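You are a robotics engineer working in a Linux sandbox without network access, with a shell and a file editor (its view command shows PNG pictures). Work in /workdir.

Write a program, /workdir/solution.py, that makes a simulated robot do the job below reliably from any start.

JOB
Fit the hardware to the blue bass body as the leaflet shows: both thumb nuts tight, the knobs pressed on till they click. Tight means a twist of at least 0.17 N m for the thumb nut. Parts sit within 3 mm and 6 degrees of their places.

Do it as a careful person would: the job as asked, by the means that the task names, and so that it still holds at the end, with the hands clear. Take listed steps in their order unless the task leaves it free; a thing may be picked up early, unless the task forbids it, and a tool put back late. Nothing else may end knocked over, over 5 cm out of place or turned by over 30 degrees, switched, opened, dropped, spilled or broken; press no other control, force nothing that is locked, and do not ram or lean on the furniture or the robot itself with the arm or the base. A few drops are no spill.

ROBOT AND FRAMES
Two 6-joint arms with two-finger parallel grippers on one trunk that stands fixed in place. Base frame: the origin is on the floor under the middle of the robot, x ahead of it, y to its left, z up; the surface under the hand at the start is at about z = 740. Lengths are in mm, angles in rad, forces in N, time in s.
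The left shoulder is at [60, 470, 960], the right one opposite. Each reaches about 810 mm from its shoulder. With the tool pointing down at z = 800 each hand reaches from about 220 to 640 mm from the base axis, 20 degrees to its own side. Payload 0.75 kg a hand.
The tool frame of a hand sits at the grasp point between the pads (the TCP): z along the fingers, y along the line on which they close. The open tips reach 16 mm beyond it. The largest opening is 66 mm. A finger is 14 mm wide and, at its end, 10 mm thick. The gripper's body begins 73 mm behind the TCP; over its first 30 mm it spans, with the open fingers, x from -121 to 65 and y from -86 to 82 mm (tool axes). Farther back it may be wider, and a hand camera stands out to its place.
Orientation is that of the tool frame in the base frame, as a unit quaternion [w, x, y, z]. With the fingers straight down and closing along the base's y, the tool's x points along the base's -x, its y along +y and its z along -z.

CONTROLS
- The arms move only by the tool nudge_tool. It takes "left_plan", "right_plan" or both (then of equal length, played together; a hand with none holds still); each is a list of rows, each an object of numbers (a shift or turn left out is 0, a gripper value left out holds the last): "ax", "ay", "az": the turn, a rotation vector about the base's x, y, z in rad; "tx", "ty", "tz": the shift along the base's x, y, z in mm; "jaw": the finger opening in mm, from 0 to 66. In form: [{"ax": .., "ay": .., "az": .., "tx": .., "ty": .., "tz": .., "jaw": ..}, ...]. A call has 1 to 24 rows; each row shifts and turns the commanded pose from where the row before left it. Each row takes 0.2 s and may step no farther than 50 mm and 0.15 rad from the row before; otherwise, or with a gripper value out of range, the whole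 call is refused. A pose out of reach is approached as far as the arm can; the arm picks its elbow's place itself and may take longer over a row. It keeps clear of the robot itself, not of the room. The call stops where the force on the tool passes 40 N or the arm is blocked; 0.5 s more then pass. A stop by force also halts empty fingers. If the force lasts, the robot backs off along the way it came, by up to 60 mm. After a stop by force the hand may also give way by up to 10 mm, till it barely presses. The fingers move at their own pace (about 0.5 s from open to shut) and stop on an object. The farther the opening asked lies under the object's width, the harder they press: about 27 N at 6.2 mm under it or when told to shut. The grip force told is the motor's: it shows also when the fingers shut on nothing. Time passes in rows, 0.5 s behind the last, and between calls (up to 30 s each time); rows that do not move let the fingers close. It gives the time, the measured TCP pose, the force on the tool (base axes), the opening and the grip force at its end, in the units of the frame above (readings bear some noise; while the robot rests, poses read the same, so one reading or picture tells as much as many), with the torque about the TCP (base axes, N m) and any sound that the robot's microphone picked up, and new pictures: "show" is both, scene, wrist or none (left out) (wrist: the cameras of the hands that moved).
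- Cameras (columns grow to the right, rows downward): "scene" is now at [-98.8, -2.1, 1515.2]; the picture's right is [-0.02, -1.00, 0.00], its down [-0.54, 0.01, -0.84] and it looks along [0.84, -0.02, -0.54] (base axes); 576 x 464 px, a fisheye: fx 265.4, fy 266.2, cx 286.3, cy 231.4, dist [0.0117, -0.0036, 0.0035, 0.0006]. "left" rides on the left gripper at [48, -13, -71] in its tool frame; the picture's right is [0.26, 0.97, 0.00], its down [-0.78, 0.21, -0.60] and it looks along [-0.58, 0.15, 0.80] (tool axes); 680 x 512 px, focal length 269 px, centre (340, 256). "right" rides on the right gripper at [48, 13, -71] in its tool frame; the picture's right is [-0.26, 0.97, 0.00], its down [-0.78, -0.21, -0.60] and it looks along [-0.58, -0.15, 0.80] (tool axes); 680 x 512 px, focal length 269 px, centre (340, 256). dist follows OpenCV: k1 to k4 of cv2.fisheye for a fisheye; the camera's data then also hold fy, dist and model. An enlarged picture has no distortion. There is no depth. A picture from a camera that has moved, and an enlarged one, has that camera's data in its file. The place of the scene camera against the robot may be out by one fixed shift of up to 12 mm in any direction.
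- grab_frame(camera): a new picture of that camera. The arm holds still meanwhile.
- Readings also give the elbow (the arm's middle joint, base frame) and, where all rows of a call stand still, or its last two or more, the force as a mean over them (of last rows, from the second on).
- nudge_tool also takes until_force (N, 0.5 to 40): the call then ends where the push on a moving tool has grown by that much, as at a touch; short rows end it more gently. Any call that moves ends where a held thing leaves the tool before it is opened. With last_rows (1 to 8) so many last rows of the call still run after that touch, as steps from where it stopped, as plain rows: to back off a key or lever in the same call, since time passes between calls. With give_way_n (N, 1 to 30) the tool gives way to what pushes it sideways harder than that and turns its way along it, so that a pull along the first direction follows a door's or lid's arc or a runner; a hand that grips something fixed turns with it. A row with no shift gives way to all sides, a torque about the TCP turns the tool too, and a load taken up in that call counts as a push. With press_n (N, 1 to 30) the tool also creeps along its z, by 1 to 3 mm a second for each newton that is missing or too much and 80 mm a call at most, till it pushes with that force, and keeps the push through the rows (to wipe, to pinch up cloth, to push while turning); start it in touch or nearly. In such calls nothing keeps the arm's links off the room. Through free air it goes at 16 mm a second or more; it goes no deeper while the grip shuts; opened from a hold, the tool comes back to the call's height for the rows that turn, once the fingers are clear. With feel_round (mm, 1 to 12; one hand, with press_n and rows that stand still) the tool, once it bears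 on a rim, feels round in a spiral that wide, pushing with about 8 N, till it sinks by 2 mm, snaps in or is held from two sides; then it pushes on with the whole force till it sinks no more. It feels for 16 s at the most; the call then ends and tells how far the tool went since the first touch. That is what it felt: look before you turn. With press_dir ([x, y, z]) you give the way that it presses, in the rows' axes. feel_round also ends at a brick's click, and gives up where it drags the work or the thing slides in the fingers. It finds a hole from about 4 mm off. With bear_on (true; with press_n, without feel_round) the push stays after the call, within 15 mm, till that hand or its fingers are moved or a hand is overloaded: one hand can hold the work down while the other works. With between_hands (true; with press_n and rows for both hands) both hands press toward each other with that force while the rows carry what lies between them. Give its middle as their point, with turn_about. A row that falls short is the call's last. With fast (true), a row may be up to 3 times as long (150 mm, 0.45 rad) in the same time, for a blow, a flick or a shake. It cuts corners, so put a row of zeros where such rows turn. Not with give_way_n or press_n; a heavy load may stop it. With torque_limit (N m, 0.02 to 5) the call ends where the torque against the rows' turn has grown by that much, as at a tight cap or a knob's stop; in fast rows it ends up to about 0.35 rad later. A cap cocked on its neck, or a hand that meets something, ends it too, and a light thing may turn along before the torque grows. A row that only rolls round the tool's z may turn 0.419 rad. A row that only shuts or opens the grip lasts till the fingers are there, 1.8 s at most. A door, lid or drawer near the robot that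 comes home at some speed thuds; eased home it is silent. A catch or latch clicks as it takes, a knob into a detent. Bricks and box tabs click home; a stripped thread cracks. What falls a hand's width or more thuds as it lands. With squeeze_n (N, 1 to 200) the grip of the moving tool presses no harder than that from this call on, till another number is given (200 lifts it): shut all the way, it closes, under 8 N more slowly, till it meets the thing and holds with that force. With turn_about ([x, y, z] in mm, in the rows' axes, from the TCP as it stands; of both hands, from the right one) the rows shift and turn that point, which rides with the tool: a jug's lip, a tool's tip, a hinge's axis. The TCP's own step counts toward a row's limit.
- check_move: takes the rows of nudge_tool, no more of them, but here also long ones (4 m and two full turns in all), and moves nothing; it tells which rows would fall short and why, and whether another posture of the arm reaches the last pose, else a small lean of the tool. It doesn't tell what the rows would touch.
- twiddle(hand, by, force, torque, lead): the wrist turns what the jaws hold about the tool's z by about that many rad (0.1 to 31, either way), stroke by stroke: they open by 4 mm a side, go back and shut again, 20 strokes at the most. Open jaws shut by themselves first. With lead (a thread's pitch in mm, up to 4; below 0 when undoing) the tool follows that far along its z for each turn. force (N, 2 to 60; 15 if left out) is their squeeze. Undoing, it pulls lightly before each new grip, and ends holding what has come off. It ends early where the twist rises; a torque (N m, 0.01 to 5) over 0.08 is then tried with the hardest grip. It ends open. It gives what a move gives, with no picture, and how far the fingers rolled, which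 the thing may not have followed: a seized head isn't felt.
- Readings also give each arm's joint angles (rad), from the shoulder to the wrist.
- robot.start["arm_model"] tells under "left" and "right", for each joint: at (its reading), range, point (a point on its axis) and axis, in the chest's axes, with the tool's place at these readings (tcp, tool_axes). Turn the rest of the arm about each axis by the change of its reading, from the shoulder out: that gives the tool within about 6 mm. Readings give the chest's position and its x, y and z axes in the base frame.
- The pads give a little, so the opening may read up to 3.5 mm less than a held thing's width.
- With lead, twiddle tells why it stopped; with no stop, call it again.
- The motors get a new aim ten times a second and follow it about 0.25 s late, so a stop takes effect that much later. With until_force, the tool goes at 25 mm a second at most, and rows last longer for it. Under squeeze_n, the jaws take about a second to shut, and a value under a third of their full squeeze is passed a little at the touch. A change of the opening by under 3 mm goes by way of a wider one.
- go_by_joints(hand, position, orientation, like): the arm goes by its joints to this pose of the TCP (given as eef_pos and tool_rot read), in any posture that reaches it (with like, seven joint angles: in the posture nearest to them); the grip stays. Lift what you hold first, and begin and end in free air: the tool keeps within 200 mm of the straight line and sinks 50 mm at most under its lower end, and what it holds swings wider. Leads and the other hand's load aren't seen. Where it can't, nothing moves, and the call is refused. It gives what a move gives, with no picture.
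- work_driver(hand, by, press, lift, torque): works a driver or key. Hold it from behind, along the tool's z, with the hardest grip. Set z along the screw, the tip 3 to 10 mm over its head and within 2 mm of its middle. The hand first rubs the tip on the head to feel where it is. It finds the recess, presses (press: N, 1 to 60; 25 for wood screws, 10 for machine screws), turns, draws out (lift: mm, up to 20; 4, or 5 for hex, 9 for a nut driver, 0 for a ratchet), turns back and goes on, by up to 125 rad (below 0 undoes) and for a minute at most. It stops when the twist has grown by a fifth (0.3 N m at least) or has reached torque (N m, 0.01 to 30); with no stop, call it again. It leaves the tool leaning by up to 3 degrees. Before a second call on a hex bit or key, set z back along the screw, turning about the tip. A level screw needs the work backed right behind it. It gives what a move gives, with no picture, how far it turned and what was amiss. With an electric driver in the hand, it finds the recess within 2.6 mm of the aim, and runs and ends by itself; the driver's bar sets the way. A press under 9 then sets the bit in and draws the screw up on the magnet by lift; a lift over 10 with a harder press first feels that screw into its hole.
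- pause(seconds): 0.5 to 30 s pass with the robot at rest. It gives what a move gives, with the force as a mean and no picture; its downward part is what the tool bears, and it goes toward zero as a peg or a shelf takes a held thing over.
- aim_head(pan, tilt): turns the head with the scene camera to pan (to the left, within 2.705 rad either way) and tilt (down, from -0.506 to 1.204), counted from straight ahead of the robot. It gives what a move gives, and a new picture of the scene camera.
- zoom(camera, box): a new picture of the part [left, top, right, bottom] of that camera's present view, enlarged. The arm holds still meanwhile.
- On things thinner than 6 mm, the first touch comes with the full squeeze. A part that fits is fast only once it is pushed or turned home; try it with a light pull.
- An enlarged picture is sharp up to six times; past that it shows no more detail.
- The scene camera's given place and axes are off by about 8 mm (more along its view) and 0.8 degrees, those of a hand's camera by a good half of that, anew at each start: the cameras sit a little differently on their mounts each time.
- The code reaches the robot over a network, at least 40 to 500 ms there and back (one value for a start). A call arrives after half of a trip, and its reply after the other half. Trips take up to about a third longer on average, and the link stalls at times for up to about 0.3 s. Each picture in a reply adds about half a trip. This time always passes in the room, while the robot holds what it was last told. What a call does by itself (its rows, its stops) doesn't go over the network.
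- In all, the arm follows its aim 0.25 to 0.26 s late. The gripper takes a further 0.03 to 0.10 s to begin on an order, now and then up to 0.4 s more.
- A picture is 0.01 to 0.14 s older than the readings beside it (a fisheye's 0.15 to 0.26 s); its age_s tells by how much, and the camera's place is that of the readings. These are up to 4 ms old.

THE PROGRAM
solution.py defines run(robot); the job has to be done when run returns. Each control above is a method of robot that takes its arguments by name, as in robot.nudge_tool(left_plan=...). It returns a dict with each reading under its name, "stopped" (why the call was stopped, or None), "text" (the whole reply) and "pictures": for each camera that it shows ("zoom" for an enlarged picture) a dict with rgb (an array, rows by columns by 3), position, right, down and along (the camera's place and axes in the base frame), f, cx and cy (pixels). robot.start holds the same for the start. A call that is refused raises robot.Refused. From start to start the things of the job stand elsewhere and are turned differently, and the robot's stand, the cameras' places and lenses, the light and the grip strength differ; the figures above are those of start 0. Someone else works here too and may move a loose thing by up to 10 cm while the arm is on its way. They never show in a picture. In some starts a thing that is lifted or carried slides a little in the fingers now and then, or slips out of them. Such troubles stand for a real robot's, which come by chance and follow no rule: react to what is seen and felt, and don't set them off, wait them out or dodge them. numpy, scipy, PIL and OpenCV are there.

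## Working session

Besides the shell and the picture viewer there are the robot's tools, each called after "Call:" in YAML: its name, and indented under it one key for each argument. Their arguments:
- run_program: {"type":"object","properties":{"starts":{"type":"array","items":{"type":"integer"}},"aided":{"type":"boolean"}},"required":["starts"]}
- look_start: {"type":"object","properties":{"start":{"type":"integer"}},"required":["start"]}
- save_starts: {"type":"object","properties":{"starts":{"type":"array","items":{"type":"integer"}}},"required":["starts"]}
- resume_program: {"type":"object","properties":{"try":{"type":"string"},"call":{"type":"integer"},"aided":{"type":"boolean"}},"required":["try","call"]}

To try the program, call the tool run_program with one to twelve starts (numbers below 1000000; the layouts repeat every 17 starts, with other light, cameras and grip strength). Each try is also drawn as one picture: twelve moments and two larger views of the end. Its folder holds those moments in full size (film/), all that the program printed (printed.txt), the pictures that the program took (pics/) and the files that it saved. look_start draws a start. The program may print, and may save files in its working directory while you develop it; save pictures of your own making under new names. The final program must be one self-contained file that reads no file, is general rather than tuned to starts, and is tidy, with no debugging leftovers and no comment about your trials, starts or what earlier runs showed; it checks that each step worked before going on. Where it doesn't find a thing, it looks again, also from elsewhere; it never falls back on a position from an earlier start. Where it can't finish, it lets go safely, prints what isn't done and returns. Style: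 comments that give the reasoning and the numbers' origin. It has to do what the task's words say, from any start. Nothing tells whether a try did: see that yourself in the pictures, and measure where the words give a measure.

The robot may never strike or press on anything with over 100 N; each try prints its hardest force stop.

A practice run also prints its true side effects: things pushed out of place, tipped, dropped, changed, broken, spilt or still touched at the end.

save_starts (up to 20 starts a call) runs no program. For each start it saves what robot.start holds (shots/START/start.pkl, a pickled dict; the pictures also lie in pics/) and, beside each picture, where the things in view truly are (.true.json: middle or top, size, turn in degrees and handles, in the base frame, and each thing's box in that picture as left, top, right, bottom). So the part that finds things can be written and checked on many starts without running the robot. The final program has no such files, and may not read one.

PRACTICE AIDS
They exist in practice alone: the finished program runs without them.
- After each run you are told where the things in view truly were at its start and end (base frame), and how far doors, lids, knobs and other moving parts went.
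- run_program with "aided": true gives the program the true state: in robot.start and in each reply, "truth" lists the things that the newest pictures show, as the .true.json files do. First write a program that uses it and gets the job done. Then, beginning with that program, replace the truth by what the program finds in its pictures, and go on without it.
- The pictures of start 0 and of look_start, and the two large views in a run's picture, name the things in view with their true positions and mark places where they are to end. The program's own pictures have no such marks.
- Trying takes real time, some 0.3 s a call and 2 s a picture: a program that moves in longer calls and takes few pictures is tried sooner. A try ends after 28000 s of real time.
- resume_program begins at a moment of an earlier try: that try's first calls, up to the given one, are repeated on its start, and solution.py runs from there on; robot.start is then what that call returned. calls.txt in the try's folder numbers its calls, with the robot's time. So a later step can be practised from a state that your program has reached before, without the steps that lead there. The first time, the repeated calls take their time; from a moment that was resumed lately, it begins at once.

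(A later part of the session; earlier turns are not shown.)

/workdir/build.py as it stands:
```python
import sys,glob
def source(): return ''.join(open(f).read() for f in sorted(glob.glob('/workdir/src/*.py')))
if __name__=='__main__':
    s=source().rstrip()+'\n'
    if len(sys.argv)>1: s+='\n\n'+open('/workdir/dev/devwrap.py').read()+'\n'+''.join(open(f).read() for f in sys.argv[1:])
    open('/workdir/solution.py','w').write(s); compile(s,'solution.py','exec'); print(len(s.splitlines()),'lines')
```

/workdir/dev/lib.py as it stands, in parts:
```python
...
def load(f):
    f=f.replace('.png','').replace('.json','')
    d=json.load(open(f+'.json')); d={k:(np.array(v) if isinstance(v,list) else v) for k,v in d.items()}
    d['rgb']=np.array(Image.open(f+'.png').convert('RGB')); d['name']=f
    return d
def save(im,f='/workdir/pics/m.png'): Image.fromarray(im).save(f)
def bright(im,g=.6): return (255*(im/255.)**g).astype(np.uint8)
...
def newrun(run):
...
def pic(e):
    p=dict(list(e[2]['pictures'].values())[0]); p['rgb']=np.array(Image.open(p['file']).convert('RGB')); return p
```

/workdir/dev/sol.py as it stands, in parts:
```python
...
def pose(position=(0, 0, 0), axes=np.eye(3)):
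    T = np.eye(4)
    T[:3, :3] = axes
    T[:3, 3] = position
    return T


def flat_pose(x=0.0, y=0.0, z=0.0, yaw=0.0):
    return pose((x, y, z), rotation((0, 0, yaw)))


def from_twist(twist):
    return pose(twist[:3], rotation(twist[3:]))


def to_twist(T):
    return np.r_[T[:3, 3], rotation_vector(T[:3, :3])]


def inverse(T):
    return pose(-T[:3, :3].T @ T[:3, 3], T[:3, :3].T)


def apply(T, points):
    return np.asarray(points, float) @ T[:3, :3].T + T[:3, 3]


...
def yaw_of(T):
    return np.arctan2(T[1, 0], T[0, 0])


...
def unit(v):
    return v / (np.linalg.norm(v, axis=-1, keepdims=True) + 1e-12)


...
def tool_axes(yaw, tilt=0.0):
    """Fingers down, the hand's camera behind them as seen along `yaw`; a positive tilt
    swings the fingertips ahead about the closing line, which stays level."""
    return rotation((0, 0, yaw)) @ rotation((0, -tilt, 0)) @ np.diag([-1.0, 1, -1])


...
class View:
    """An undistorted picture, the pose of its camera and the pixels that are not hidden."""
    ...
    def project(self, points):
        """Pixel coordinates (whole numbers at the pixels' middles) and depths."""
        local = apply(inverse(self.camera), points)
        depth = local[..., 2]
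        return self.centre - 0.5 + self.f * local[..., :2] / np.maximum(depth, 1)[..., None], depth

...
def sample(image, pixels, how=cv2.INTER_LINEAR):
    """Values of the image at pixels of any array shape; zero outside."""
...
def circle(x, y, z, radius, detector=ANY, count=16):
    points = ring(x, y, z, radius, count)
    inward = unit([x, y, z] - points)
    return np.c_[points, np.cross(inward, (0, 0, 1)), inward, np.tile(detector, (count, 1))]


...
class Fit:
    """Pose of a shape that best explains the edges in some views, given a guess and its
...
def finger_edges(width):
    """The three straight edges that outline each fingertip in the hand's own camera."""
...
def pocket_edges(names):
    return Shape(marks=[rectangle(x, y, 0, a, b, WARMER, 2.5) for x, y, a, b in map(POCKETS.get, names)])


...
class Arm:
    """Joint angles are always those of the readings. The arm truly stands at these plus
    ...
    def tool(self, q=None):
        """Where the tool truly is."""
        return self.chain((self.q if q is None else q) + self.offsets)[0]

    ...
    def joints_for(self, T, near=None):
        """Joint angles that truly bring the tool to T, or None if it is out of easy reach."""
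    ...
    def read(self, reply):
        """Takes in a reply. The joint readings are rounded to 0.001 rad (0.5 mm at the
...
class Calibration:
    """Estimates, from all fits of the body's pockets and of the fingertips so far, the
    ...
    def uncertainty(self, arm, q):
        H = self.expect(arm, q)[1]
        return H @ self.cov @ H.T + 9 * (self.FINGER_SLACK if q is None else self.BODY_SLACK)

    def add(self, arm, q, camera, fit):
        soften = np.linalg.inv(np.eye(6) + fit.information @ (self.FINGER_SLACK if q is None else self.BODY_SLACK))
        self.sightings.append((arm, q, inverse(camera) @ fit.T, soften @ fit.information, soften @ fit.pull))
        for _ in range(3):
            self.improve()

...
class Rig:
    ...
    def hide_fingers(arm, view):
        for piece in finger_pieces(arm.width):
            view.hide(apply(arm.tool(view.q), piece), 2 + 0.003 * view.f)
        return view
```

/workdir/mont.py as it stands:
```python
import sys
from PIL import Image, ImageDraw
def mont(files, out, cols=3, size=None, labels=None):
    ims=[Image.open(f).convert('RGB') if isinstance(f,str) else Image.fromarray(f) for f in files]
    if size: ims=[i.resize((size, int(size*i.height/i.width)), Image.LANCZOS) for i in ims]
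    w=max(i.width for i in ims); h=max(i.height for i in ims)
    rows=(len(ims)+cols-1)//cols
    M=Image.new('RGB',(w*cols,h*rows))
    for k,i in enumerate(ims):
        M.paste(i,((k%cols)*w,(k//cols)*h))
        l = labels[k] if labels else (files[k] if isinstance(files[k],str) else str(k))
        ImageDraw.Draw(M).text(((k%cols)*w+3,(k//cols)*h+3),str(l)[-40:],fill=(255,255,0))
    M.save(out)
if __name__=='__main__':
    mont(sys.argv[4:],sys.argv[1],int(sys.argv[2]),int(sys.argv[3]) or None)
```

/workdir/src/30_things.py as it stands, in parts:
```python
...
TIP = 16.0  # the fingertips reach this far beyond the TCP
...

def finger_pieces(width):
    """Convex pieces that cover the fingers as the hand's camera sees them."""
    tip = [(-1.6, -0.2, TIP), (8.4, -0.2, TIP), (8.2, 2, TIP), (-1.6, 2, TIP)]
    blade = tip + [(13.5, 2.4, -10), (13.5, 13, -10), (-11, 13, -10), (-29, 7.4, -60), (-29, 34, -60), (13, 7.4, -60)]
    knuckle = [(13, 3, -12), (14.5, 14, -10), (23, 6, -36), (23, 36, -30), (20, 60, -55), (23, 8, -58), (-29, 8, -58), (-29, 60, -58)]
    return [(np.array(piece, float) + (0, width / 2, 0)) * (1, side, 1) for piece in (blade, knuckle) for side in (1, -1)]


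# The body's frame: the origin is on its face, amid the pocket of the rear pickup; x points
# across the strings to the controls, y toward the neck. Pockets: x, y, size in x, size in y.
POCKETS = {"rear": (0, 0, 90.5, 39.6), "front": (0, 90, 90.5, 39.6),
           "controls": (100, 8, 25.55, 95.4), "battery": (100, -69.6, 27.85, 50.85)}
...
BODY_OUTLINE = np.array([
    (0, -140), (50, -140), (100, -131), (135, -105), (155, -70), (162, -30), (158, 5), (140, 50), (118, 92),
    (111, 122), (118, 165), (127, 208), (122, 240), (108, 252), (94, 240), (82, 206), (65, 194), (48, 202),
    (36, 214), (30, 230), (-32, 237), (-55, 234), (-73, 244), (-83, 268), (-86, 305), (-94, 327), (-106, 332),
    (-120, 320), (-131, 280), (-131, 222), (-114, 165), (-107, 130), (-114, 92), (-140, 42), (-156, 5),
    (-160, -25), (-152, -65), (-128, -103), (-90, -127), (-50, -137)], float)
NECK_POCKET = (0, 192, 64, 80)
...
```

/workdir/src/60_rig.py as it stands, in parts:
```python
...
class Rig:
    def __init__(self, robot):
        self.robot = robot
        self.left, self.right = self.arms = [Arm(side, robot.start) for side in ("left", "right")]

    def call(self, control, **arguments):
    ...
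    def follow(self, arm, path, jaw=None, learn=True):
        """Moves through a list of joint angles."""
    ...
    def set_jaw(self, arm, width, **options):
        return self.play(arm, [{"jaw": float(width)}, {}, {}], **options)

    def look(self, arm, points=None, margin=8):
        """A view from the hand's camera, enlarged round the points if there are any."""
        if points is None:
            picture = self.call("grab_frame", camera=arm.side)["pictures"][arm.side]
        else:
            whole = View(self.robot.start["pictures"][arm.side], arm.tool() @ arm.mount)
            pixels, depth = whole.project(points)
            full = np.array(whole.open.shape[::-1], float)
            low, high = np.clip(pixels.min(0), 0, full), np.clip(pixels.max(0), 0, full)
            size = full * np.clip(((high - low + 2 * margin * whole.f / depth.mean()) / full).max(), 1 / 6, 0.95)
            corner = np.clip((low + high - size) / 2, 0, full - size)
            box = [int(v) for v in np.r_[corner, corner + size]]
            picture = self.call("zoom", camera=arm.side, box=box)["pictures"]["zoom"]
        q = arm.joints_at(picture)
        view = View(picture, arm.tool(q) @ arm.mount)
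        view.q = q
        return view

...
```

View /workdir/pics/m.png

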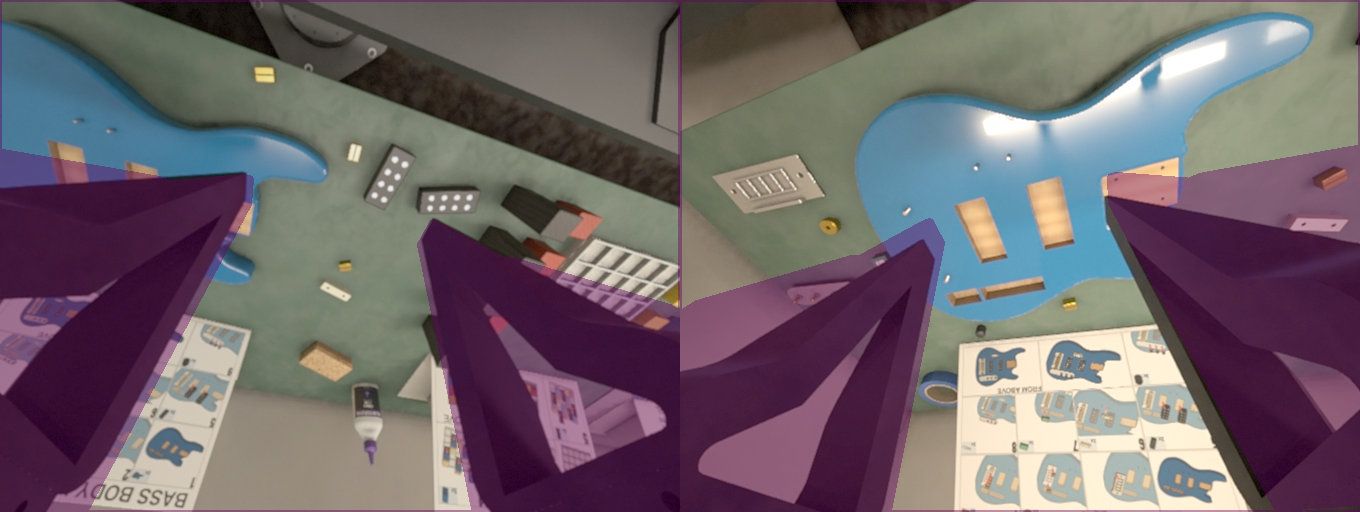

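View /workdir/pics/all_scene.png

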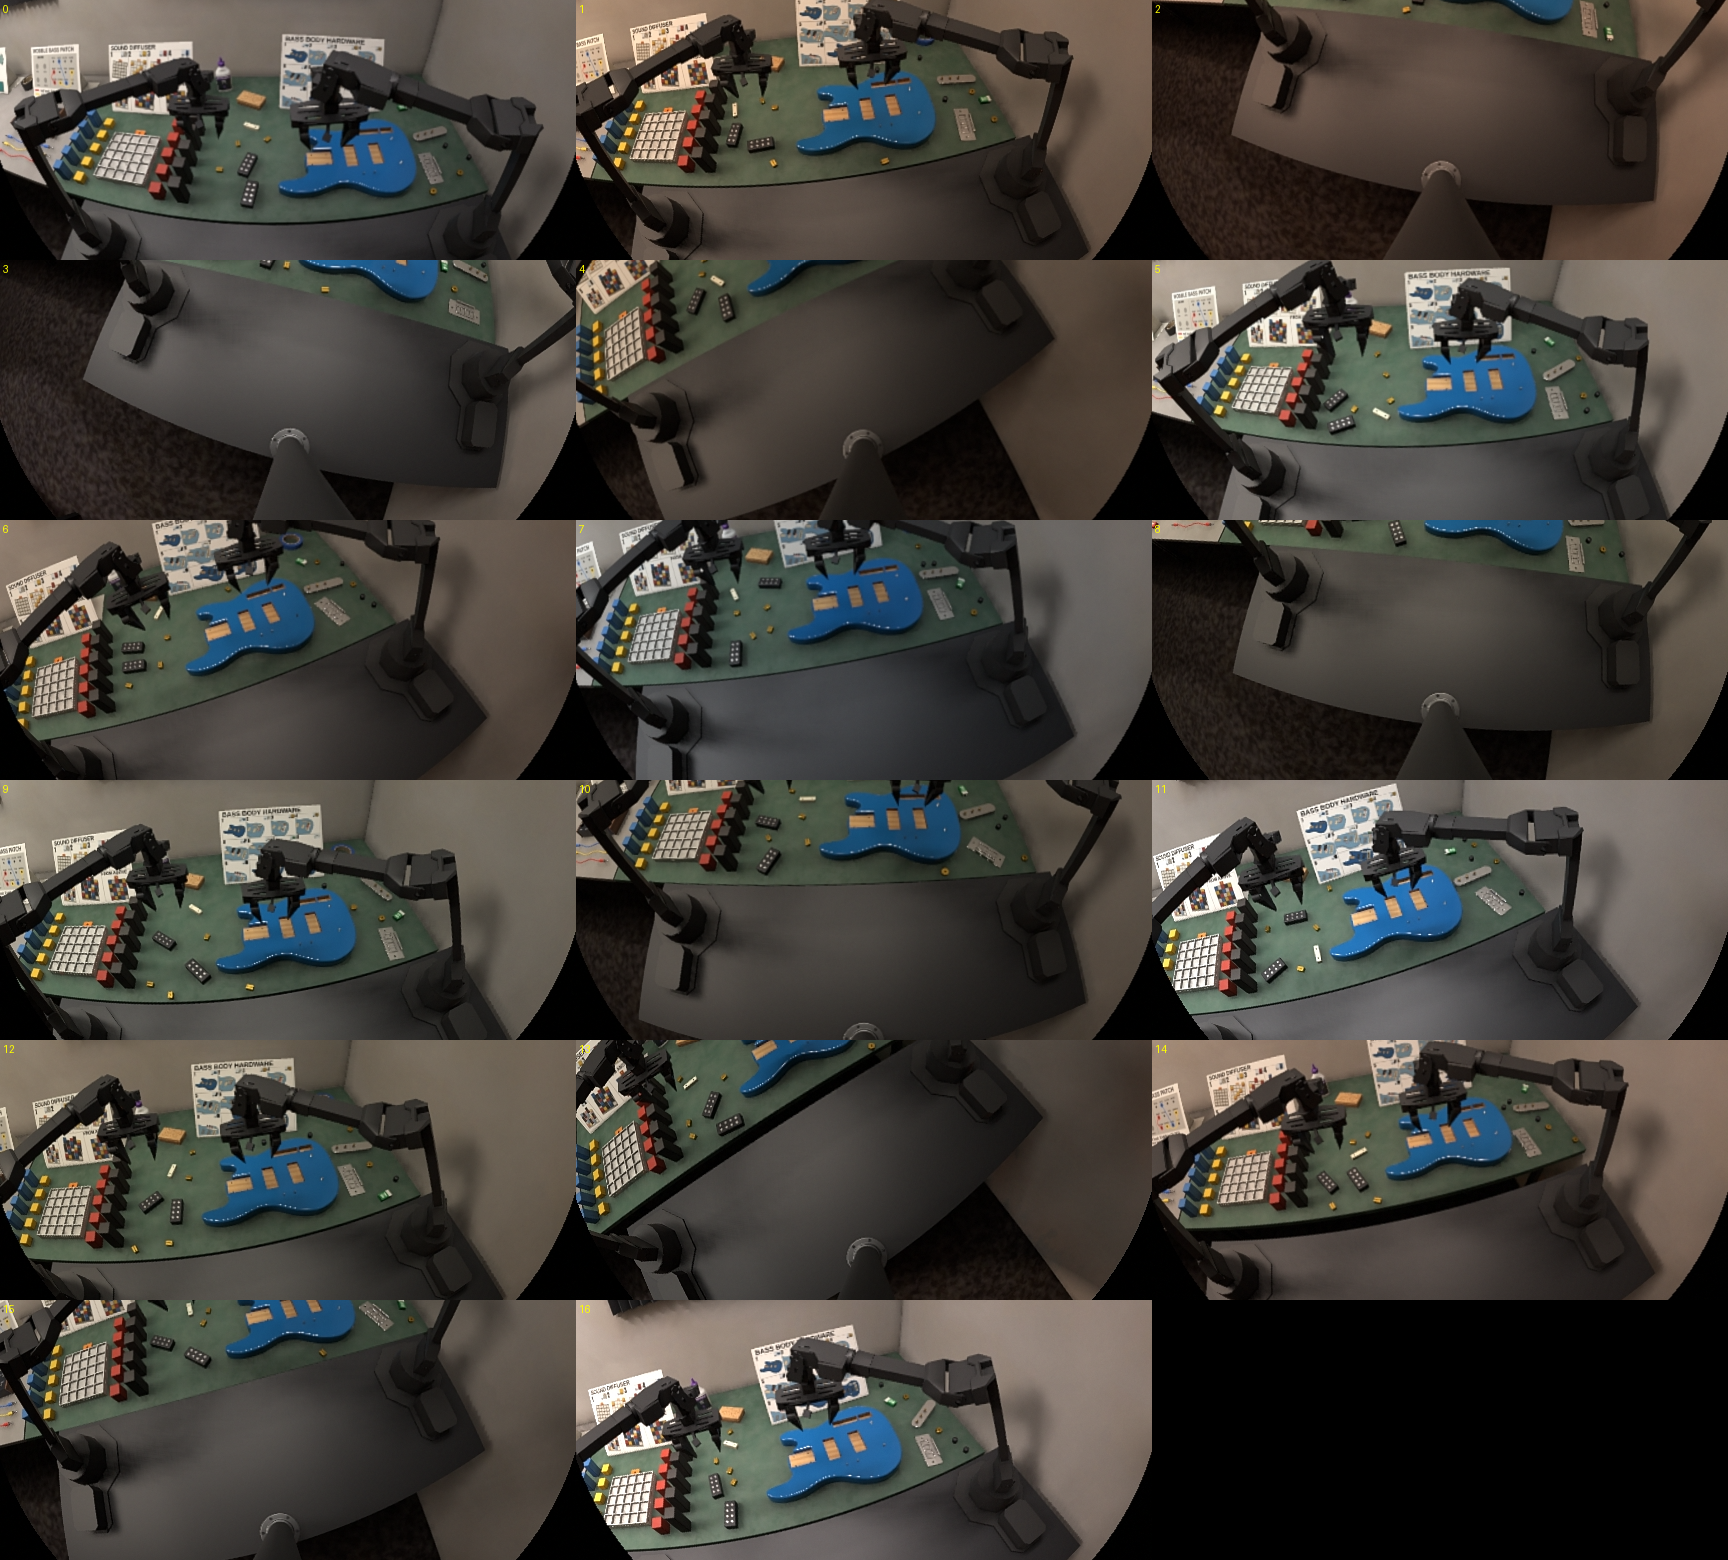

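```bash
cd /workdir; python3 - <<'E'
import re
s=open('src/30_things.py').read()
old=s[s.index('def finger_pieces'):s.index("# The body's frame")]
new='''def finger_pieces(width):
    """Convex pieces that cover the fingers as the hand's camera sees them."""
    tip = [(-1.6, -0.2, TIP), (8.4, -0.2, TIP), (8.2, 2, TIP), (-1.6, 2, TIP)]
    blade = tip + [(13.5, 2.4, -10), (13.5, 13, -10), (-11, 13, -10), (-29, 7.4, -60), (-29, 34, -60), (13, 7.4, -60)]
    knuckle = [(13, 3, -10), (13.5, 13, -10), (21, 6, -45), (21, 29, -45), (21, 8, -58), (21, 34, -58), (-29, 8, -58), (-29, 34, -58)]
    return [(np.array(piece, float) + (0, width / 2, 0)) * (1, side, 1) for piece in (blade, knuckle) for side in (1, -1)]


'''
open('src/30_things.py','w').write(s.replace(old,new))
E
cat > dev/t12.py <<'E'
from lib import *
L=newrun('011_start20'); st=L[0][2]
ims=[]
a=Arm('right',st); a.mount=a.given_mount@from_twist(np.r_[2.62,-6.7,-0.07,np.radians([-0.3,-0.24,0.01])])
for k,w in ((0,66),(35,55.7),(72,23),(103,23.3)):
    p=st['pictures']['right'] if k==0 else pic(L[k]); a.width=w
    v=View(p,a.tool()@a.mount); v.q=a.q
    Rig.hide_fingers(a,v); im=bright(v.rgb).copy(); im[v.open==0]=(im[v.open==0]*.8+[40,0,40]).astype(np.uint8); ims.append(im)
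save(np.vstack([np.hstack(ims[:2]),np.hstack(ims[2:])]))
E
cd dev; python3 t12.py
```

```text
(no output)
```

View /workdir/pics/m.png

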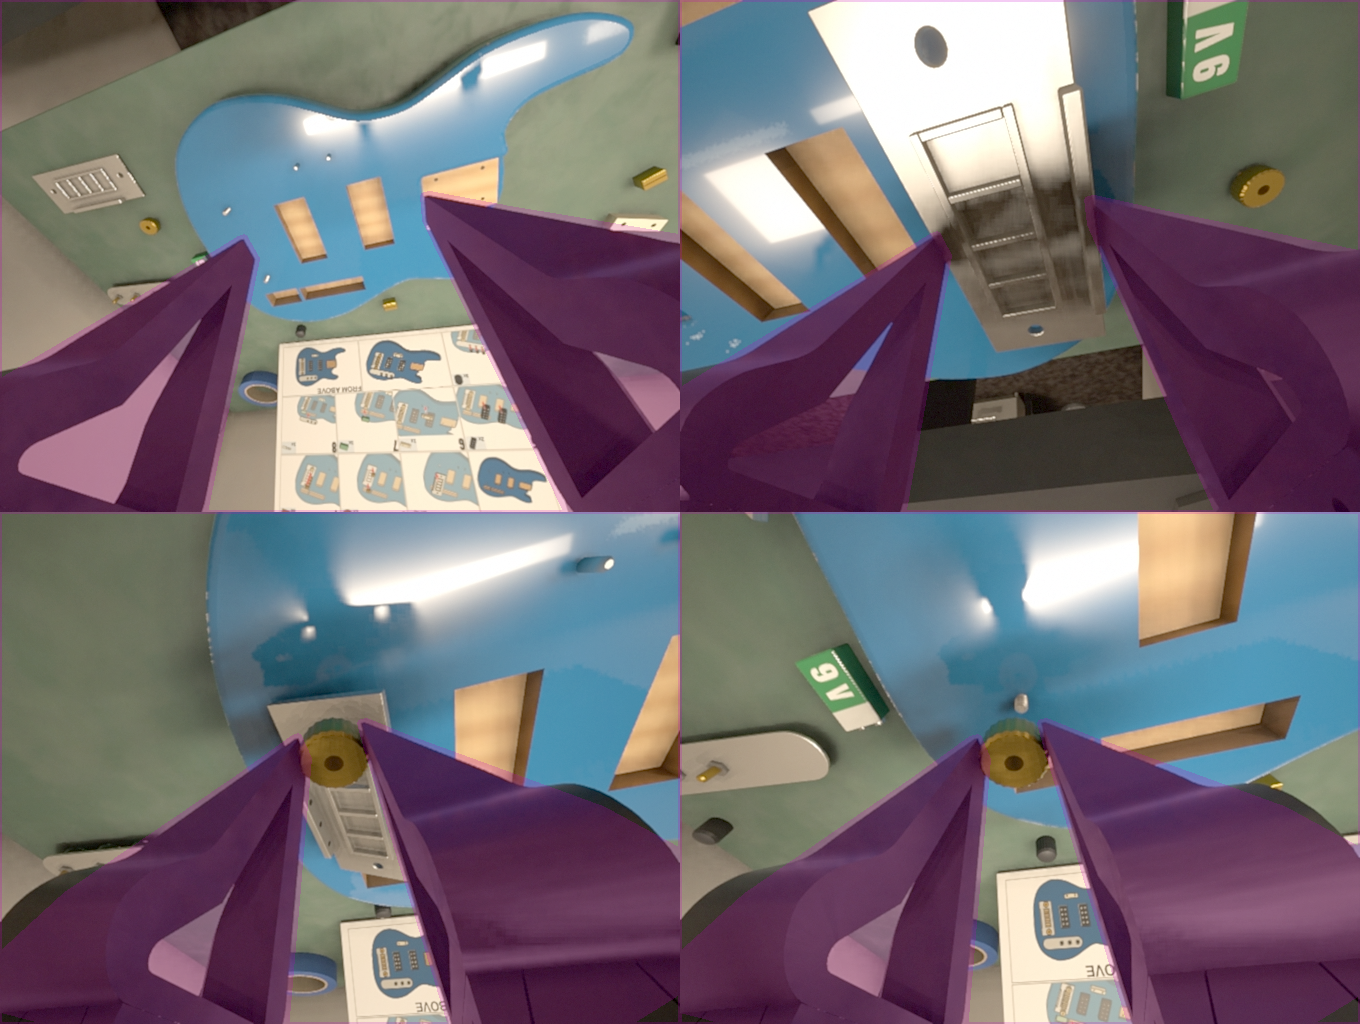

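```bash
cd /workdir; python3 - <<'E'
s=open('src/30_things.py').read()
old=s[s.index('    knuckle = '):s.index("    return [(np.array(piece")]
new='''    knuckle = [(13, 3, -10), (13.5, 13, -10), (23, 6, -45), (23, 31, -44), (23, 8, -58), (22, 40, -53),
               (-29, 8, -58), (-29, 34, -58)]
'''
open('src/30_things.py','w').write(s.replace(old,new))
E
cat > src/55_bench.py <<'E'


# ---------------------------------------------------------------------------
# The bench: where the body lies, what else stands on it, and how high
# ---------------------------------------------------------------------------

BENCH = 740.0  # its height as the task gives it; the calibration refines it


class Grid:
    """Square cells over all that the arms can reach."""

    def __init__(self, cell):
        self.cell, self.corner = cell, np.array([150.0, -900.0])
        xs, ys = np.arange(self.corner[0], 900, cell), np.arange(self.corner[1], 650, cell)
        self.xy = np.stack(np.meshgrid(xs, ys, indexing="ij"), -1)
        self.shape = self.xy.shape[:2]

    def index(self, points):
        cells = np.rint((np.asarray(points)[..., :2] - self.corner) / self.cell).astype(int)
        return tuple(np.moveaxis(np.clip(cells, 0, np.array(self.shape) - 1), -1, 0))

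    def seen(self, view, image, z):
        """What an image of the view holds for each cell at the level z; zero out of sight."""
        pixels, depth = view.project(np.dstack([self.xy, np.full(self.shape, z)]))
        return sample(image, np.where(depth[..., None] > 1, pixels, -9), cv2.INTER_NEAREST)


def tint(view):
    """Logarithms of red and blue against green, which light and shade leave alone."""
    logs = np.log(cv2.GaussianBlur(view.smooth, (0, 0), 0.8) + 3)
    return logs[..., ::2] - logs[..., 1:2]


def is_blue(view):
    red, blue = np.moveaxis(tint(view), -1, 0)
    return blue - red > 0.5


def find_body(views, level):
    """Slides and turns the body's outline over the blue in each view, laid out from above.
    Gives the best pose and the share of the pattern that agrees there."""
    grid, half, middle = Grid(4.0), 72, np.array([0.0, 95.0])
    pattern = np.zeros((2 * half + 1,) * 2, np.float32)

    def fill(polygon, value):
        cv2.fillPoly(pattern, [np.rint((polygon - middle)[:, ::-1] / grid.cell + half).astype(np.int32)], value)

    fill(BODY_OUTLINE, 1)
    pattern[(ndimage.distance_transform_edt(pattern == 0) < 6) & (pattern == 0)] = -1
    for x, y, a, b in [*POCKETS.values(), NECK_POCKET]:
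        fill(np.array([(-a, -b), (a, -b), (a, b), (-a, b)]) / 2 + (x, y), -1)
    maps = [grid.seen(view, (2 * is_blue(view) - 1).astype(np.float32) * view.open, level) for view in views]
    best = (-1.0, None)
    for degrees in range(0, 360, 3):
        turn = cv2.getRotationMatrix2D((half, half), degrees, 1)
        kernel = cv2.warpAffine(pattern, turn, pattern.shape) / abs(pattern).sum()
        for evidence in maps:
            score = cv2.filter2D(evidence, -1, kernel, borderType=cv2.BORDER_CONSTANT)
            cell = np.unravel_index(score.argmax(), score.shape)
            if score[cell] > best[0]:
                best = (score[cell], flat_pose(*grid.xy[cell], level, np.radians(degrees)) @ flat_pose(*-middle))
    return best[1], best[0]
E
cat > dev/t13.py <<'E'
from lib import *
import time
for k in range(17):
    st=pickle.load(open(f'/workdir/shots/{k}/start.pkl','rb'))
    a=Arm('right',st); v=Rig.hide_fingers(a,type('V',(View,),{'q':a.q})(st['pictures']['right'],a.tool()@a.mount))
    t=time.time(); B,s=find_body([v],782); print(k,B[:3,3],round(np.degrees(yaw_of(B))),round(s,2),round(time.time()-t,2))
E
cd dev; python3 t13.py
```

```text
0 [ 409.03 -310.87  782.  ] -3 0.6 1.81
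1 [ 417.03 -222.87  782.  ] -3 0.61 1.82
2 [ 417.03 -214.87  782.  ] -3 0.6 1.7
3 [ 446.97 -194.87  782.  ] 3 0.61 1.58
4 [ 426. -203.  782.] 0 0.59 1.52
5 [ 446. -215.  782.] 0 0.64 1.5
6 [ 450.97 -214.87  782.  ] 3 0.64 1.93
7 [ 446. -215.  782.] 0 0.64 1.47
8 [ 430. -219.  782.] 0 0.63 1.66
9 [ 446. -223.  782.] 0 0.52 1.6
10 [ 446. -231.  782.] 0 0.61 1.53
11 [ 417.03 -206.87  782.  ] -3 0.57 1.61
12 [ 446.97 -198.87  782.  ] 3 0.57 1.71
13 [ 494. -259.  782.] 0 0.58 1.64
14 [ 478. -311.  782.] 0 0.7 1.51
15 [ 442. -331.  782.] 0 0.59 1.72
16 [ 443.93 -210.48  782.  ] 6 0.62 1.84
```

```bash
cd /workdir; cat > dev/devwrap.py <<'E'
import pickle as _pickle, time as _time, traceback as _tb, os as _os, json as _json, io as _io
np.set_printoptions(precision=2,suppress=True,linewidth=200)
_LOG=open('notes.txt','w')
class Tap:
    calls=[]; base=0
    def __init__(s,robot):
        s._r=robot; s.start=robot.start; s.Refused=robot.Refused
        Tap.calls=[('start',{},s._strip(robot.start))]; Tap.t0=_time.time()
    @staticmethod
    def _strip(r):
        r=dict(r); r['pictures']={c:{k:v for k,v in p.items() if k!='rgb'} for c,p in r.get('pictures',{}).items()}; return r
    def __getattr__(s,name):
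        if name.startswith('__'): raise AttributeError(name)
        def f(**kw):
            r=getattr(s._r,name)(**kw); Tap.calls.append((name,kw,s._strip(r)))
            extra=[l for l in r['text'].split('\n') if not l.startswith(('left','right','time','chest','head','taken','truth','stops so far','stopped')) and 'of its own' not in l]
            if extra or r.get('stopped'): note('   !',name,r.get('stopped'),extra)
            if len(Tap.calls)%100==0: dump()
            return r
        return f
def ncall(): return Tap.base+len(Tap.calls)-1
def note(*a): print('[%d]'%ncall(),*[round(float(x),2) if isinstance(x,(float,np.floating)) else x for x in a],file=_LOG,flush=True)
def tw(T):
    t=to_twist(T); return np.r_[t[:3],np.degrees(t[3:])]
def deg6(t): return np.r_[t[:3],np.degrees(t[3:])]
def dump():
    if not getattr(Tap,'offline',0): _pickle.dump(Tap.calls,open('log.pkl','wb'))
def _named(): return {id(v):k for k,v in globals().items() if not k.startswith('_') and (isinstance(v,type) and v.__module__==Tap.__module__ or type(v).__module__==Tap.__module__ and k.isupper())}
def checkpoint(job,tag=''):
    import gzip
    named=_named(); _os.makedirs('ckpt',exist_ok=True)
    class P(_pickle.Pickler):
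        def persistent_id(s,o): return 'robot' if isinstance(o,Tap) else named.get(id(o))
    with gzip.open('ckpt/%04d.pkl'%ncall(),'wb',1) as f: P(f,2).dump(job)
    note('CHECKPOINT',tag)
def restore(path,robot):
    import gzip
    class U(_pickle.Unpickler):
        def persistent_load(s,k): return robot if k=='robot' else globals()[k]
    return U(gzip.open(path)).load()
def resumed(robot):
    "the job of /workdir/dev/resume.txt if this try is a resumed one"
    if robot.start.get('time',0)<1: return None
    run,call=open('/workdir/dev/resume.txt').read().split(); Tap.base=int(call)
    return restore('/workdir/runs/%s/ckpt/%04d.pkl'%(run,int(call)),robot)
def guarded(main):
    def run(robot):
        try: main(Tap(robot))
        except Exception: note(_tb.format_exc()); print(_tb.format_exc()[-600:])
        finally: note('real %.0f s'%(_time.time()-Tap.t0)); dump()
    return run
def draw(fit,views,tag):
    from PIL import Image
    _os.makedirs('fits',exist_ok=True)
    for k,v in enumerate(views):
        im=(255*(v.rgb/255.)**.7).astype(np.uint8); im[v.open==0]=(im[v.open==0]*.7+[30,0,30]).astype(np.uint8)
        if hasattr(fit,'matched'):
            p=fit.profiles
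            for u,m,w in zip(p.pixels,fit.matched,p.view_of):
                if w==k: cv2.circle(im,tuple((u*16).round().astype(int)),18,(0,255,0) if m else (255,0,0),-1,cv2.LINE_AA,4)
        Image.fromarray(im).save('fits/%04d_%s%s.jpg'%(ncall(),tag.replace(' ','_'),k or ''),quality=85)
E
python3 - <<'E'
s=open('/workdir/src/60_rig.py').read()
s=s.replace('''        self.robot = robot
''','''        self.robot = robot
        self.lenses = robot.start["pictures"]
''').replace('self.robot.start["pictures"][arm.side]','self.lenses[arm.side]')
open('/workdir/src/60_rig.py','w').write(s)
E
cat > dev/x4.py <<'E'
GAZE=unit(np.array([-.2,0,1]))
def aimed(arm,target,dist,yaw,tilt):
    R=tool_axes(yaw,tilt)
    return pose(np.array(target)-R@(GAZE*dist+arm.mount[:3,3]),R)
SURVEY=[(330,140,0,-10),(490,170,0,-5),(500,370,0,-5),(430,430,90,-10),(400,430,-90,-15),(320,400,0,-10)]
class Job: pass
def main(robot):
    J=Job(); rig=J.rig=Rig(robot); J.views=[]
    def at(arm,x,y,yaw,tilt):
        s=np.sign(arm.shoulder[1]); y-=60*(s>0)
        return pose((x,s*y,1020),tool_axes(s*np.radians(yaw),np.radians(tilt)))
    for arm in (rig.left,rig.right):
        for p in SURVEY:
            q=arm.joints_for(at(arm,*p))
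            if q is None: note('unreachable',arm.side,p); continue
            rig.follow(arm,[q],66); v=rig.look(arm); v.arm=arm; J.views.append(v)
    B,s=find_body([rig.hide_fingers(v.arm,v) for v in J.views[6:8]],782); note('body',tw(B),s)
    C=J.C=Calibration(rig.arms,B); S=pocket_edges(POCKETS)
    for arm,n in ((rig.right,7),(rig.left,5)):
        for jaw in (66,30):
            if jaw!=66: rig.set_jaw(arm,jaw)
            v=rig.look(arm,apply(arm.tool(),finger_edges(arm.width).marks[:,:3]),6); v.camera=arm.mount
            f=Fit([v],finger_edges(arm.width),np.eye(4),C.uncertainty(arm,None)); draw(f,[v],'finger'); C.add(arm,None,v.camera,f)
            note('finger',f.support,tw(f.T))
        tgt=apply(C.body,(25,20,0)); d=tgt-arm.shoulder; bearing=np.arctan2(d[1],d[0]); cands=[]
        for yaw in np.radians([0,45,-45,90,-90,140,-140]):
            for tilt in np.radians([-20,0,20,35,50]):
                for dist in (200,260,330,410):
                    T=aimed(arm,tgt,dist,bearing+yaw,tilt)
                    if T[2,3]<tgt[2]+100 or T[0,3]>tgt[0]+55 or abs(T[1,3])>470: continue
                    q=arm.joints_for(T)
                    if q is not None: cands.append((q,dist,np.degrees([yaw,tilt]))); break
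        note('cands',len(cands))
        for k in range(n):
            gain=[np.linalg.slogdet(C.uncertainty(arm,q))[1]-4*np.log(dist) for q,dist,_ in cands]
            q,dist,a=cands.pop(int(np.argmax(gain)) if k else 0 if arm is rig.left else int(np.argmin([abs(c[2]).sum() for c in cands])))
            rig.follow(arm,[q],66)
            v=rig.hide_fingers(arm,rig.look(arm,apply(C.body,S.marks[:,:3]),15))
            f=Fit([v],S,C.body,C.uncertainty(arm,v.q)); draw(f,[v],'body')
            note('body',dist,a,f.support,f.count,tw(inverse(C.body)@f.T))
            if f.support>.6: C.add(arm,v.q,v.camera,f)
        note('offsets',np.degrees(arm.offsets),tw(inverse(arm.given_mount)@arm.mount),C.body[:3,3],deg6(np.sqrt(np.diag(C.cov))[:6]))
        rig.follow(arm,[arm.joints_for(at(arm,*SURVEY[-1]))])
    for v in J.views: del v.smooth
    checkpoint(J)
run=guarded(main)
E
python3 build.py dev/x4.py
```

```text
915 lines
```

Call:
run_program:
  starts: [0,2,6,9,13,14]

```text
start 0: the program ran to its end; ended at 96 s after 50 calls; force stops 0; side effects: none; picture: runs/012_start0/film.png
truly, at the start (base frame, mm): pickup middle [315.0, 104.0, 752.0], turned -99.0 degrees; pickup middle [427.0, 118.0, 752.0], turned 71.0 degrees; bridge middle [369.0, -521.0, 747.0], turned -89.0 degrees; saddle middle [521.0, 162.0, 747.0], turned -165.0 degrees; saddle middle [639.0, -140.0, 747.0], turned 98.0 degrees; saddle middle [405.0, 212.0, 747.0], turned 88.0 degrees; block battery middle [686.0, -520.0, 748.0], turned -81.0 degrees; control plate middle [521.0, -583.0, 756.0], turned -82.0 degrees; thumb rest middle [608.0, 119.0, 747.0], turned -111.0 degrees; thumb nut middle [320.0, -628.0, 747.0], turned -109.0 degrees; thumb nut middle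 [270.0, -489.0, 747.0], turned -87.0 degrees; dome knob middle [644.0, -205.0, 749.0], turned 176.0 degrees; dome knob middle [379.0, -707.0, 749.0], turned 175.0 degrees; dome knob middle [454.0, -626.0, 749.0], turned -139.0 degrees; diffuser block middle [362.0, 320.0, 792.0], turned -92.0 degrees; diffuser block middle [290.0, 316.0, 792.0], turned -91.0 degrees
truly, at the end (base frame, mm): pickup middle [315.0, 104.0, 752.0], turned -99.0 degrees; pickup middle [427.0, 118.0, 752.0], turned 71.0 degrees; bridge middle [369.0, -521.0, 747.0], turned -89.0 degrees; saddle middle [405.0, 212.0, 747.0], turned 88.0 degrees; block battery middle [686.0, -520.0, 748.0], turned -81.0 degrees; control plate middle [521.0, -583.0, 756.0], turned -82.0 degrees; thumb rest middle [608.0, 119.0, 747.0], turned -111.0 degrees; thumb nut middle [320.0, -628.0, 747.0], turned -109.0 degrees; thumb nut middle [270.0, -489.0, 747.0], turned -87.0 degrees; dome knob middle [379.0, -707.0, 749.0], turned 175.0 degrees; dome knob middle [454.0, -626.0, 749.0], turned -139.0 degrees; bass body middle [439.0, -220.0, 767.0], turned -90.0 degrees; leaflet middle [791.0, -207.0, 873.0], turned -96.0 degrees
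    return _wrapfunc(a, 'argmax', axis=axis, out=out, **kwds)
    return _wrapit(obj, method, *args, **kwds)
    result = getattr(arr, method)(*args, **kwds)
ValueError: attempt to get argmax of an empty sequence

start 2: the program ran to its end; ended at 103 s after 52 calls; force stops 0; side effects: none; picture: runs/012_start2/film.png
truly, at the start (base frame, mm): pickup middle [326.0, 152.0, 752.0], turned -92.0 degrees; pickup middle [378.0, 249.0, 752.0], turned -119.0 degrees; bridge middle [338.0, -421.0, 747.0], turned -90.0 degrees; saddle middle [569.0, 302.0, 747.0], turned -166.0 degrees; saddle middle [437.0, 352.0, 747.0], turned -89.0 degrees; saddle middle [254.0, 183.0, 747.0], turned 112.0 degrees; saddle middle [522.0, 266.0, 747.0], turned 180.0 degrees; block battery middle [291.0, -494.0, 748.0], turned -175.0 degrees; control plate middle [605.0, -547.0, 756.0], turned 169.0 degrees; thumb rest middle [492.0, 200.0, 747.0], turned 84.0 degrees; thumb nut middle [564.0, -615.0, 747.0], turned -108.0 degrees; thumb nut middle [525.0, -464.0, 747.0], turned -76.0 degrees; dome knob middle [607.0, -446.0, 749.0], turned 9.0 degrees; dome knob middle [413.0, -505.0, 749.0], turned -74.0 degrees; dome knob middle [503.0, -394.0, 749.0], turned 33.0 degrees; bass body middle [439.0, -120.0, 767.0], turned -90.0 degrees
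truly, at the end (base frame, mm): pickup middle [326.0, 152.0, 752.0], turned -92.0 degrees; pickup middle [378.0, 249.0, 752.0], turned -119.0 degrees; bridge middle [338.0, -421.0, 747.0], turned -90.0 degrees; saddle middle [569.0, 302.0, 747.0], turned -166.0 degrees; saddle middle [437.0, 352.0, 747.0], turned -89.0 degrees; saddle middle [254.0, 183.0, 747.0], turned 112.0 degrees; saddle middle [522.0, 266.0, 747.0], turned 180.0 degrees; block battery middle [291.0, -494.0, 748.0], turned -175.0 degrees; control plate middle [605.0, -547.0, 756.0], turned 169.0 degrees; thumb rest middle [492.0, 200.0, 747.0], turned 84.0 degrees; thumb nut middle [564.0, -615.0, 747.0], turned -108.0 degrees; thumb nut middle [525.0, -464.0, 747.0], turned -76.0 degrees; dome knob middle [607.0, -446.0, 749.0], turned 9.0 degrees; dome knob middle [413.0, -505.0, 749.0], turned -74.0 degrees; dome knob middle [503.0, -394.0, 749.0], turned 33.0 degrees; bass body middle [439.0, -120.0, 767.0], turned -90.0 degrees
    return _wrapfunc(a, 'argmax', axis=axis, out=out, **kwds)
    return _wrapit(obj, method, *args, **kwds)
    result = getattr(arr, method)(*args, **kwds)
ValueError: attempt to get argmax of an empty sequence

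start 6: the program ran to its end; ended at 107 s after 49 calls; force stops 0; side effects: none; picture: runs/012_start6/film.png
truly, at the start (base frame, mm): pickup middle [414.0, 304.0, 752.0], turned 171.0 degrees; pickup middle [495.0, 304.0, 752.0], turned -15.0 degrees; bridge middle [378.0, -433.0, 747.0], turned -76.0 degrees; saddle middle [496.0, 165.0, 747.0], turned -102.0 degrees; saddle middle [348.0, 333.0, 747.0], turned -115.0 degrees; saddle middle [640.0, -108.0, 747.0], turned 28.0 degrees; saddle middle [391.0, 206.0, 747.0], turned 171.0 degrees; block battery middle [668.0, -447.0, 748.0], turned -145.0 degrees; control plate middle [499.0, -464.0, 756.0], turned -95.0 degrees; thumb rest middle [627.0, 185.0, 747.0], turned 147.0 degrees; thumb nut middle [457.0, -579.0, 747.0], turned 85.0 degrees; dome knob middle [384.0, -576.0, 749.0], turned 30.0 degrees; dome knob middle [331.0, -594.0, 749.0], turned 137.0 degrees; bass body middle [439.0, -120.0, 767.0], turned -90.0 degrees; diffuser block middle [290.0, 416.0, 792.0], turned -91.0 degrees; diffuser block middle [362.0, 420.0, 792.0], turned -92.0 degrees
truly, at the end (base frame, mm): pickup middle [414.0, 304.0, 752.0], turned 171.0 degrees; pickup middle [495.0, 304.0, 752.0], turned -15.0 degrees; bridge middle [378.0, -433.0, 747.0], turned -76.0 degrees; saddle middle [496.0, 165.0, 747.0], turned -102.0 degrees; saddle middle [348.0, 333.0, 747.0], turned -115.0 degrees; saddle middle [640.0, -108.0, 747.0], turned 28.0 degrees; saddle middle [391.0, 206.0, 747.0], turned 171.0 degrees; block battery middle [668.0, -447.0, 748.0], turned -145.0 degrees; control plate middle [499.0, -464.0, 756.0], turned -95.0 degrees; thumb rest middle [627.0, 185.0, 747.0], turned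 147.0 degrees; thumb nut middle [641.0, -511.0, 747.0], turned 171.0 degrees; dome knob middle [384.0, -576.0, 749.0], turned 30.0 degrees; dome knob middle [587.0, -609.0, 749.0], turned 168.0 degrees; dome knob middle [331.0, -594.0, 749.0], turned 137.0 degrees; bass body middle [439.0, -120.0, 767.0], turned -90.0 degrees
    return _wrapfunc(a, 'argmax', axis=axis, out=out, **kwds)
    return _wrapit(obj, method, *args, **kwds)
    result = getattr(arr, method)(*args, **kwds)
ValueError: attempt to get argmax of an empty sequence

start 9: the program ran to its end; ended at 103 s after 50 calls; force stops 0; side effects: none; picture: runs/012_start9/film.png
truly, at the start (base frame, mm): pickup middle [452.0, 306.0, 752.0], turned 145.0 degrees; pickup middle [323.0, 179.0, 752.0], turned 131.0 degrees; bridge middle [308.0, -465.0, 747.0], turned -96.0 degrees; saddle middle [244.0, 265.0, 747.0], turned -1.0 degrees; saddle middle [251.0, 21.0, 747.0], turned -111.0 degrees; saddle middle [283.0, 338.0, 747.0], turned -100.0 degrees; saddle middle [458.0, 150.0, 747.0], turned 155.0 degrees; block battery middle [410.0, -550.0, 748.0], turned -69.0 degrees; control plate middle [571.0, -524.0, 756.0], turned 22.0 degrees; thumb rest middle [593.0, 197.0, 747.0], turned -132.0 degrees; thumb nut middle [416.0, -477.0, 747.0], turned 148.0 degrees; dome knob middle [634.0, -319.0, 749.0], turned -110.0 degrees; dome knob middle [712.0, -405.0, 749.0], turned -103.0 degrees; bass body middle [439.0, -120.0, 767.0], turned -90.0 degrees; diffuser block middle [362.0, 420.0, 792.0], turned -92.0 degrees; diffuser block middle [434.0, 419.0, 792.0], turned -89.0 degrees
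truly, at the end (base frame, mm): pickup middle [452.0, 306.0, 752.0], turned 145.0 degrees; pickup middle [323.0, 179.0, 752.0], turned 131.0 degrees; bridge middle [308.0, -465.0, 747.0], turned -96.0 degrees; saddle middle [244.0, 265.0, 747.0], turned -1.0 degrees; saddle middle [283.0, 338.0, 747.0], turned -100.0 degrees; saddle middle [458.0, 150.0, 747.0], turned 155.0 degrees; block battery middle [410.0, -550.0, 748.0], turned -69.0 degrees; control plate middle [571.0, -524.0, 756.0], turned 22.0 degrees; thumb rest middle [593.0, 197.0, 747.0], turned -132.0 degrees; thumb nut middle [416.0, -477.0, 747.0], turned 148.0 degrees; thumb nut middle [494.0, -393.0, 747.0], turned 36.0 degrees; dome knob middle [634.0, -319.0, 749.0], turned -110.0 degrees; dome knob middle [722.0, -555.0, 749.0], turned -70.0 degrees; dome knob middle [712.0, -405.0, 749.0], turned -103.0 degrees; bass body middle [439.0, -120.0, 767.0], turned -90.0 degrees
    return _wrapfunc(a, 'argmax', axis=axis, out=out, **kwds)
    return _wrapit(obj, method, *args, **kwds)
    result = getattr(arr, method)(*args, **kwds)
ValueError: attempt to get argmax of an empty sequence

start 13: the program ran to its end; ended at 106 s after 51 calls; force stops 0; side effects: none; picture: runs/012_start13/film.png
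truly, at the start (base frame, mm): pickup middle [314.0, 146.0, 752.0], turned -9.0 degrees; pickup middle [420.0, 178.0, 752.0], turned 46.0 degrees; bridge middle [413.0, -469.0, 747.0], turned -92.0 degrees; saddle middle [416.0, 283.0, 747.0], turned 157.0 degrees; saddle middle [497.0, 101.0, 747.0], turned -72.0 degrees; saddle middle [361.0, 284.0, 747.0], turned -137.0 degrees; saddle middle [619.0, 269.0, 747.0], turned 116.0 degrees; block battery middle [742.0, -599.0, 748.0], turned -65.0 degrees; control plate middle [579.0, -510.0, 756.0], turned -73.0 degrees; thumb rest middle [566.0, 230.0, 747.0], turned 96.0 degrees; thumb nut middle [383.0, -548.0, 747.0], turned -127.0 degrees; thumb nut middle [288.0, -373.0, 747.0], turned -83.0 degrees; bass body middle [489.0, -170.0, 767.0], turned -90.0 degrees; diffuser block middle [340.0, 366.0, 792.0], turned -91.0 degrees; diffuser block middle [412.0, 370.0, 792.0], turned -92.0 degrees; diffuser block middle [484.0, 369.0, 792.0], turned -89.0 degrees
truly, at the end (base frame, mm): pickup middle [314.0, 146.0, 752.0], turned -9.0 degrees; pickup middle [420.0, 178.0, 752.0], turned 46.0 degrees; bridge middle [413.0, -469.0, 747.0], turned -92.0 degrees; saddle middle [416.0, 283.0, 747.0], turned 157.0 degrees; saddle middle [497.0, 101.0, 747.0], turned -72.0 degrees; saddle middle [361.0, 284.0, 747.0], turned -137.0 degrees; saddle middle [619.0, 269.0, 747.0], turned 116.0 degrees; block battery middle [742.0, -599.0, 748.0], turned -65.0 degrees; control plate middle [579.0, -510.0, 756.0], turned -73.0 degrees; thumb rest middle [566.0, 230.0, 747.0], turned 96.0 degrees; thumb nut middle [383.0, -548.0, 747.0], turned -127.0 degrees; thumb nut middle [288.0, -373.0, 747.0], turned -83.0 degrees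; dome knob middle [729.0, -460.0, 749.0], turned -1.0 degrees; dome knob middle [391.0, -620.0, 749.0], turned -122.0 degrees; dome knob middle [670.0, -590.0, 749.0], turned 133.0 degrees; bass body middle [489.0, -170.0, 767.0], turned -90.0 degrees
    return _wrapfunc(a, 'argmax', axis=axis, out=out, **kwds)
    return _wrapit(obj, method, *args, **kwds)
    result = getattr(arr, method)(*args, **kwds)
ValueError: attempt to get argmax of an empty sequence

start 14: the program ran to its end; ended at 101 s after 48 calls; force stops 0; side effects: none; picture: runs/012_start14/film.png
truly, at the start (base frame, mm): pickup middle [397.0, 221.0, 752.0], turned -55.0 degrees; pickup middle [389.0, 114.0, 752.0], turned 116.0 degrees; bridge middle [388.0, -504.0, 747.0], turned 93.0 degrees; saddle middle [560.0, 121.0, 747.0], turned 71.0 degrees; saddle middle [299.0, 58.0, 747.0], turned 67.0 degrees; saddle middle [583.0, 61.0, 747.0], turned 148.0 degrees; saddle middle [305.0, 205.0, 747.0], turned -157.0 degrees; block battery middle [667.0, -653.0, 748.0], turned -42.0 degrees; control plate middle [546.0, -615.0, 756.0], turned -97.0 degrees; thumb rest middle [499.0, 102.0, 747.0], turned 113.0 degrees; thumb nut middle [421.0, -626.0, 747.0], turned -125.0 degrees; dome knob middle [582.0, -501.0, 749.0], turned 11.0 degrees; dome knob middle [608.0, -540.0, 749.0], turned 11.0 degrees; dome knob middle [477.0, -609.0, 749.0], turned 88.0 degrees; diffuser block middle [340.0, 316.0, 792.0], turned -91.0 degrees; diffuser block middle [412.0, 320.0, 792.0], turned -92.0 degrees
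truly, at the end (base frame, mm): pickup middle [397.0, 221.0, 752.0], turned -55.0 degrees; pickup middle [389.0, 114.0, 752.0], turned 116.0 degrees; bridge middle [388.0, -504.0, 747.0], turned 93.0 degrees; saddle middle [299.0, 58.0, 747.0], turned 67.0 degrees; saddle middle [305.0, 205.0, 747.0], turned -157.0 degrees; block battery middle [667.0, -653.0, 748.0], turned -42.0 degrees; control plate middle [546.0, -615.0, 756.0], turned -97.0 degrees; thumb rest middle [499.0, 102.0, 747.0], turned 113.0 degrees; thumb nut middle [327.0, -701.0, 747.0], turned -27.0 degrees; dome knob middle [582.0, -501.0, 749.0], turned 11.0 degrees; dome knob middle [608.0, -540.0, 749.0], turned 11.0 degrees; dome knob middle [477.0, -609.0, 749.0], turned 88.0 degrees; bass body middle [489.0, -220.0, 767.0], turned -90.0 degrees; leaflet middle [837.0, -207.0, 873.0], turned -88.0 degrees
    return _wrapfunc(a, 'argmax', axis=axis, out=out, **kwds)
    return _wrapit(obj, method, *args, **kwds)
    result = getattr(arr, method)(*args, **kwds)
ValueError: attempt to get argmax of an empty sequence
```

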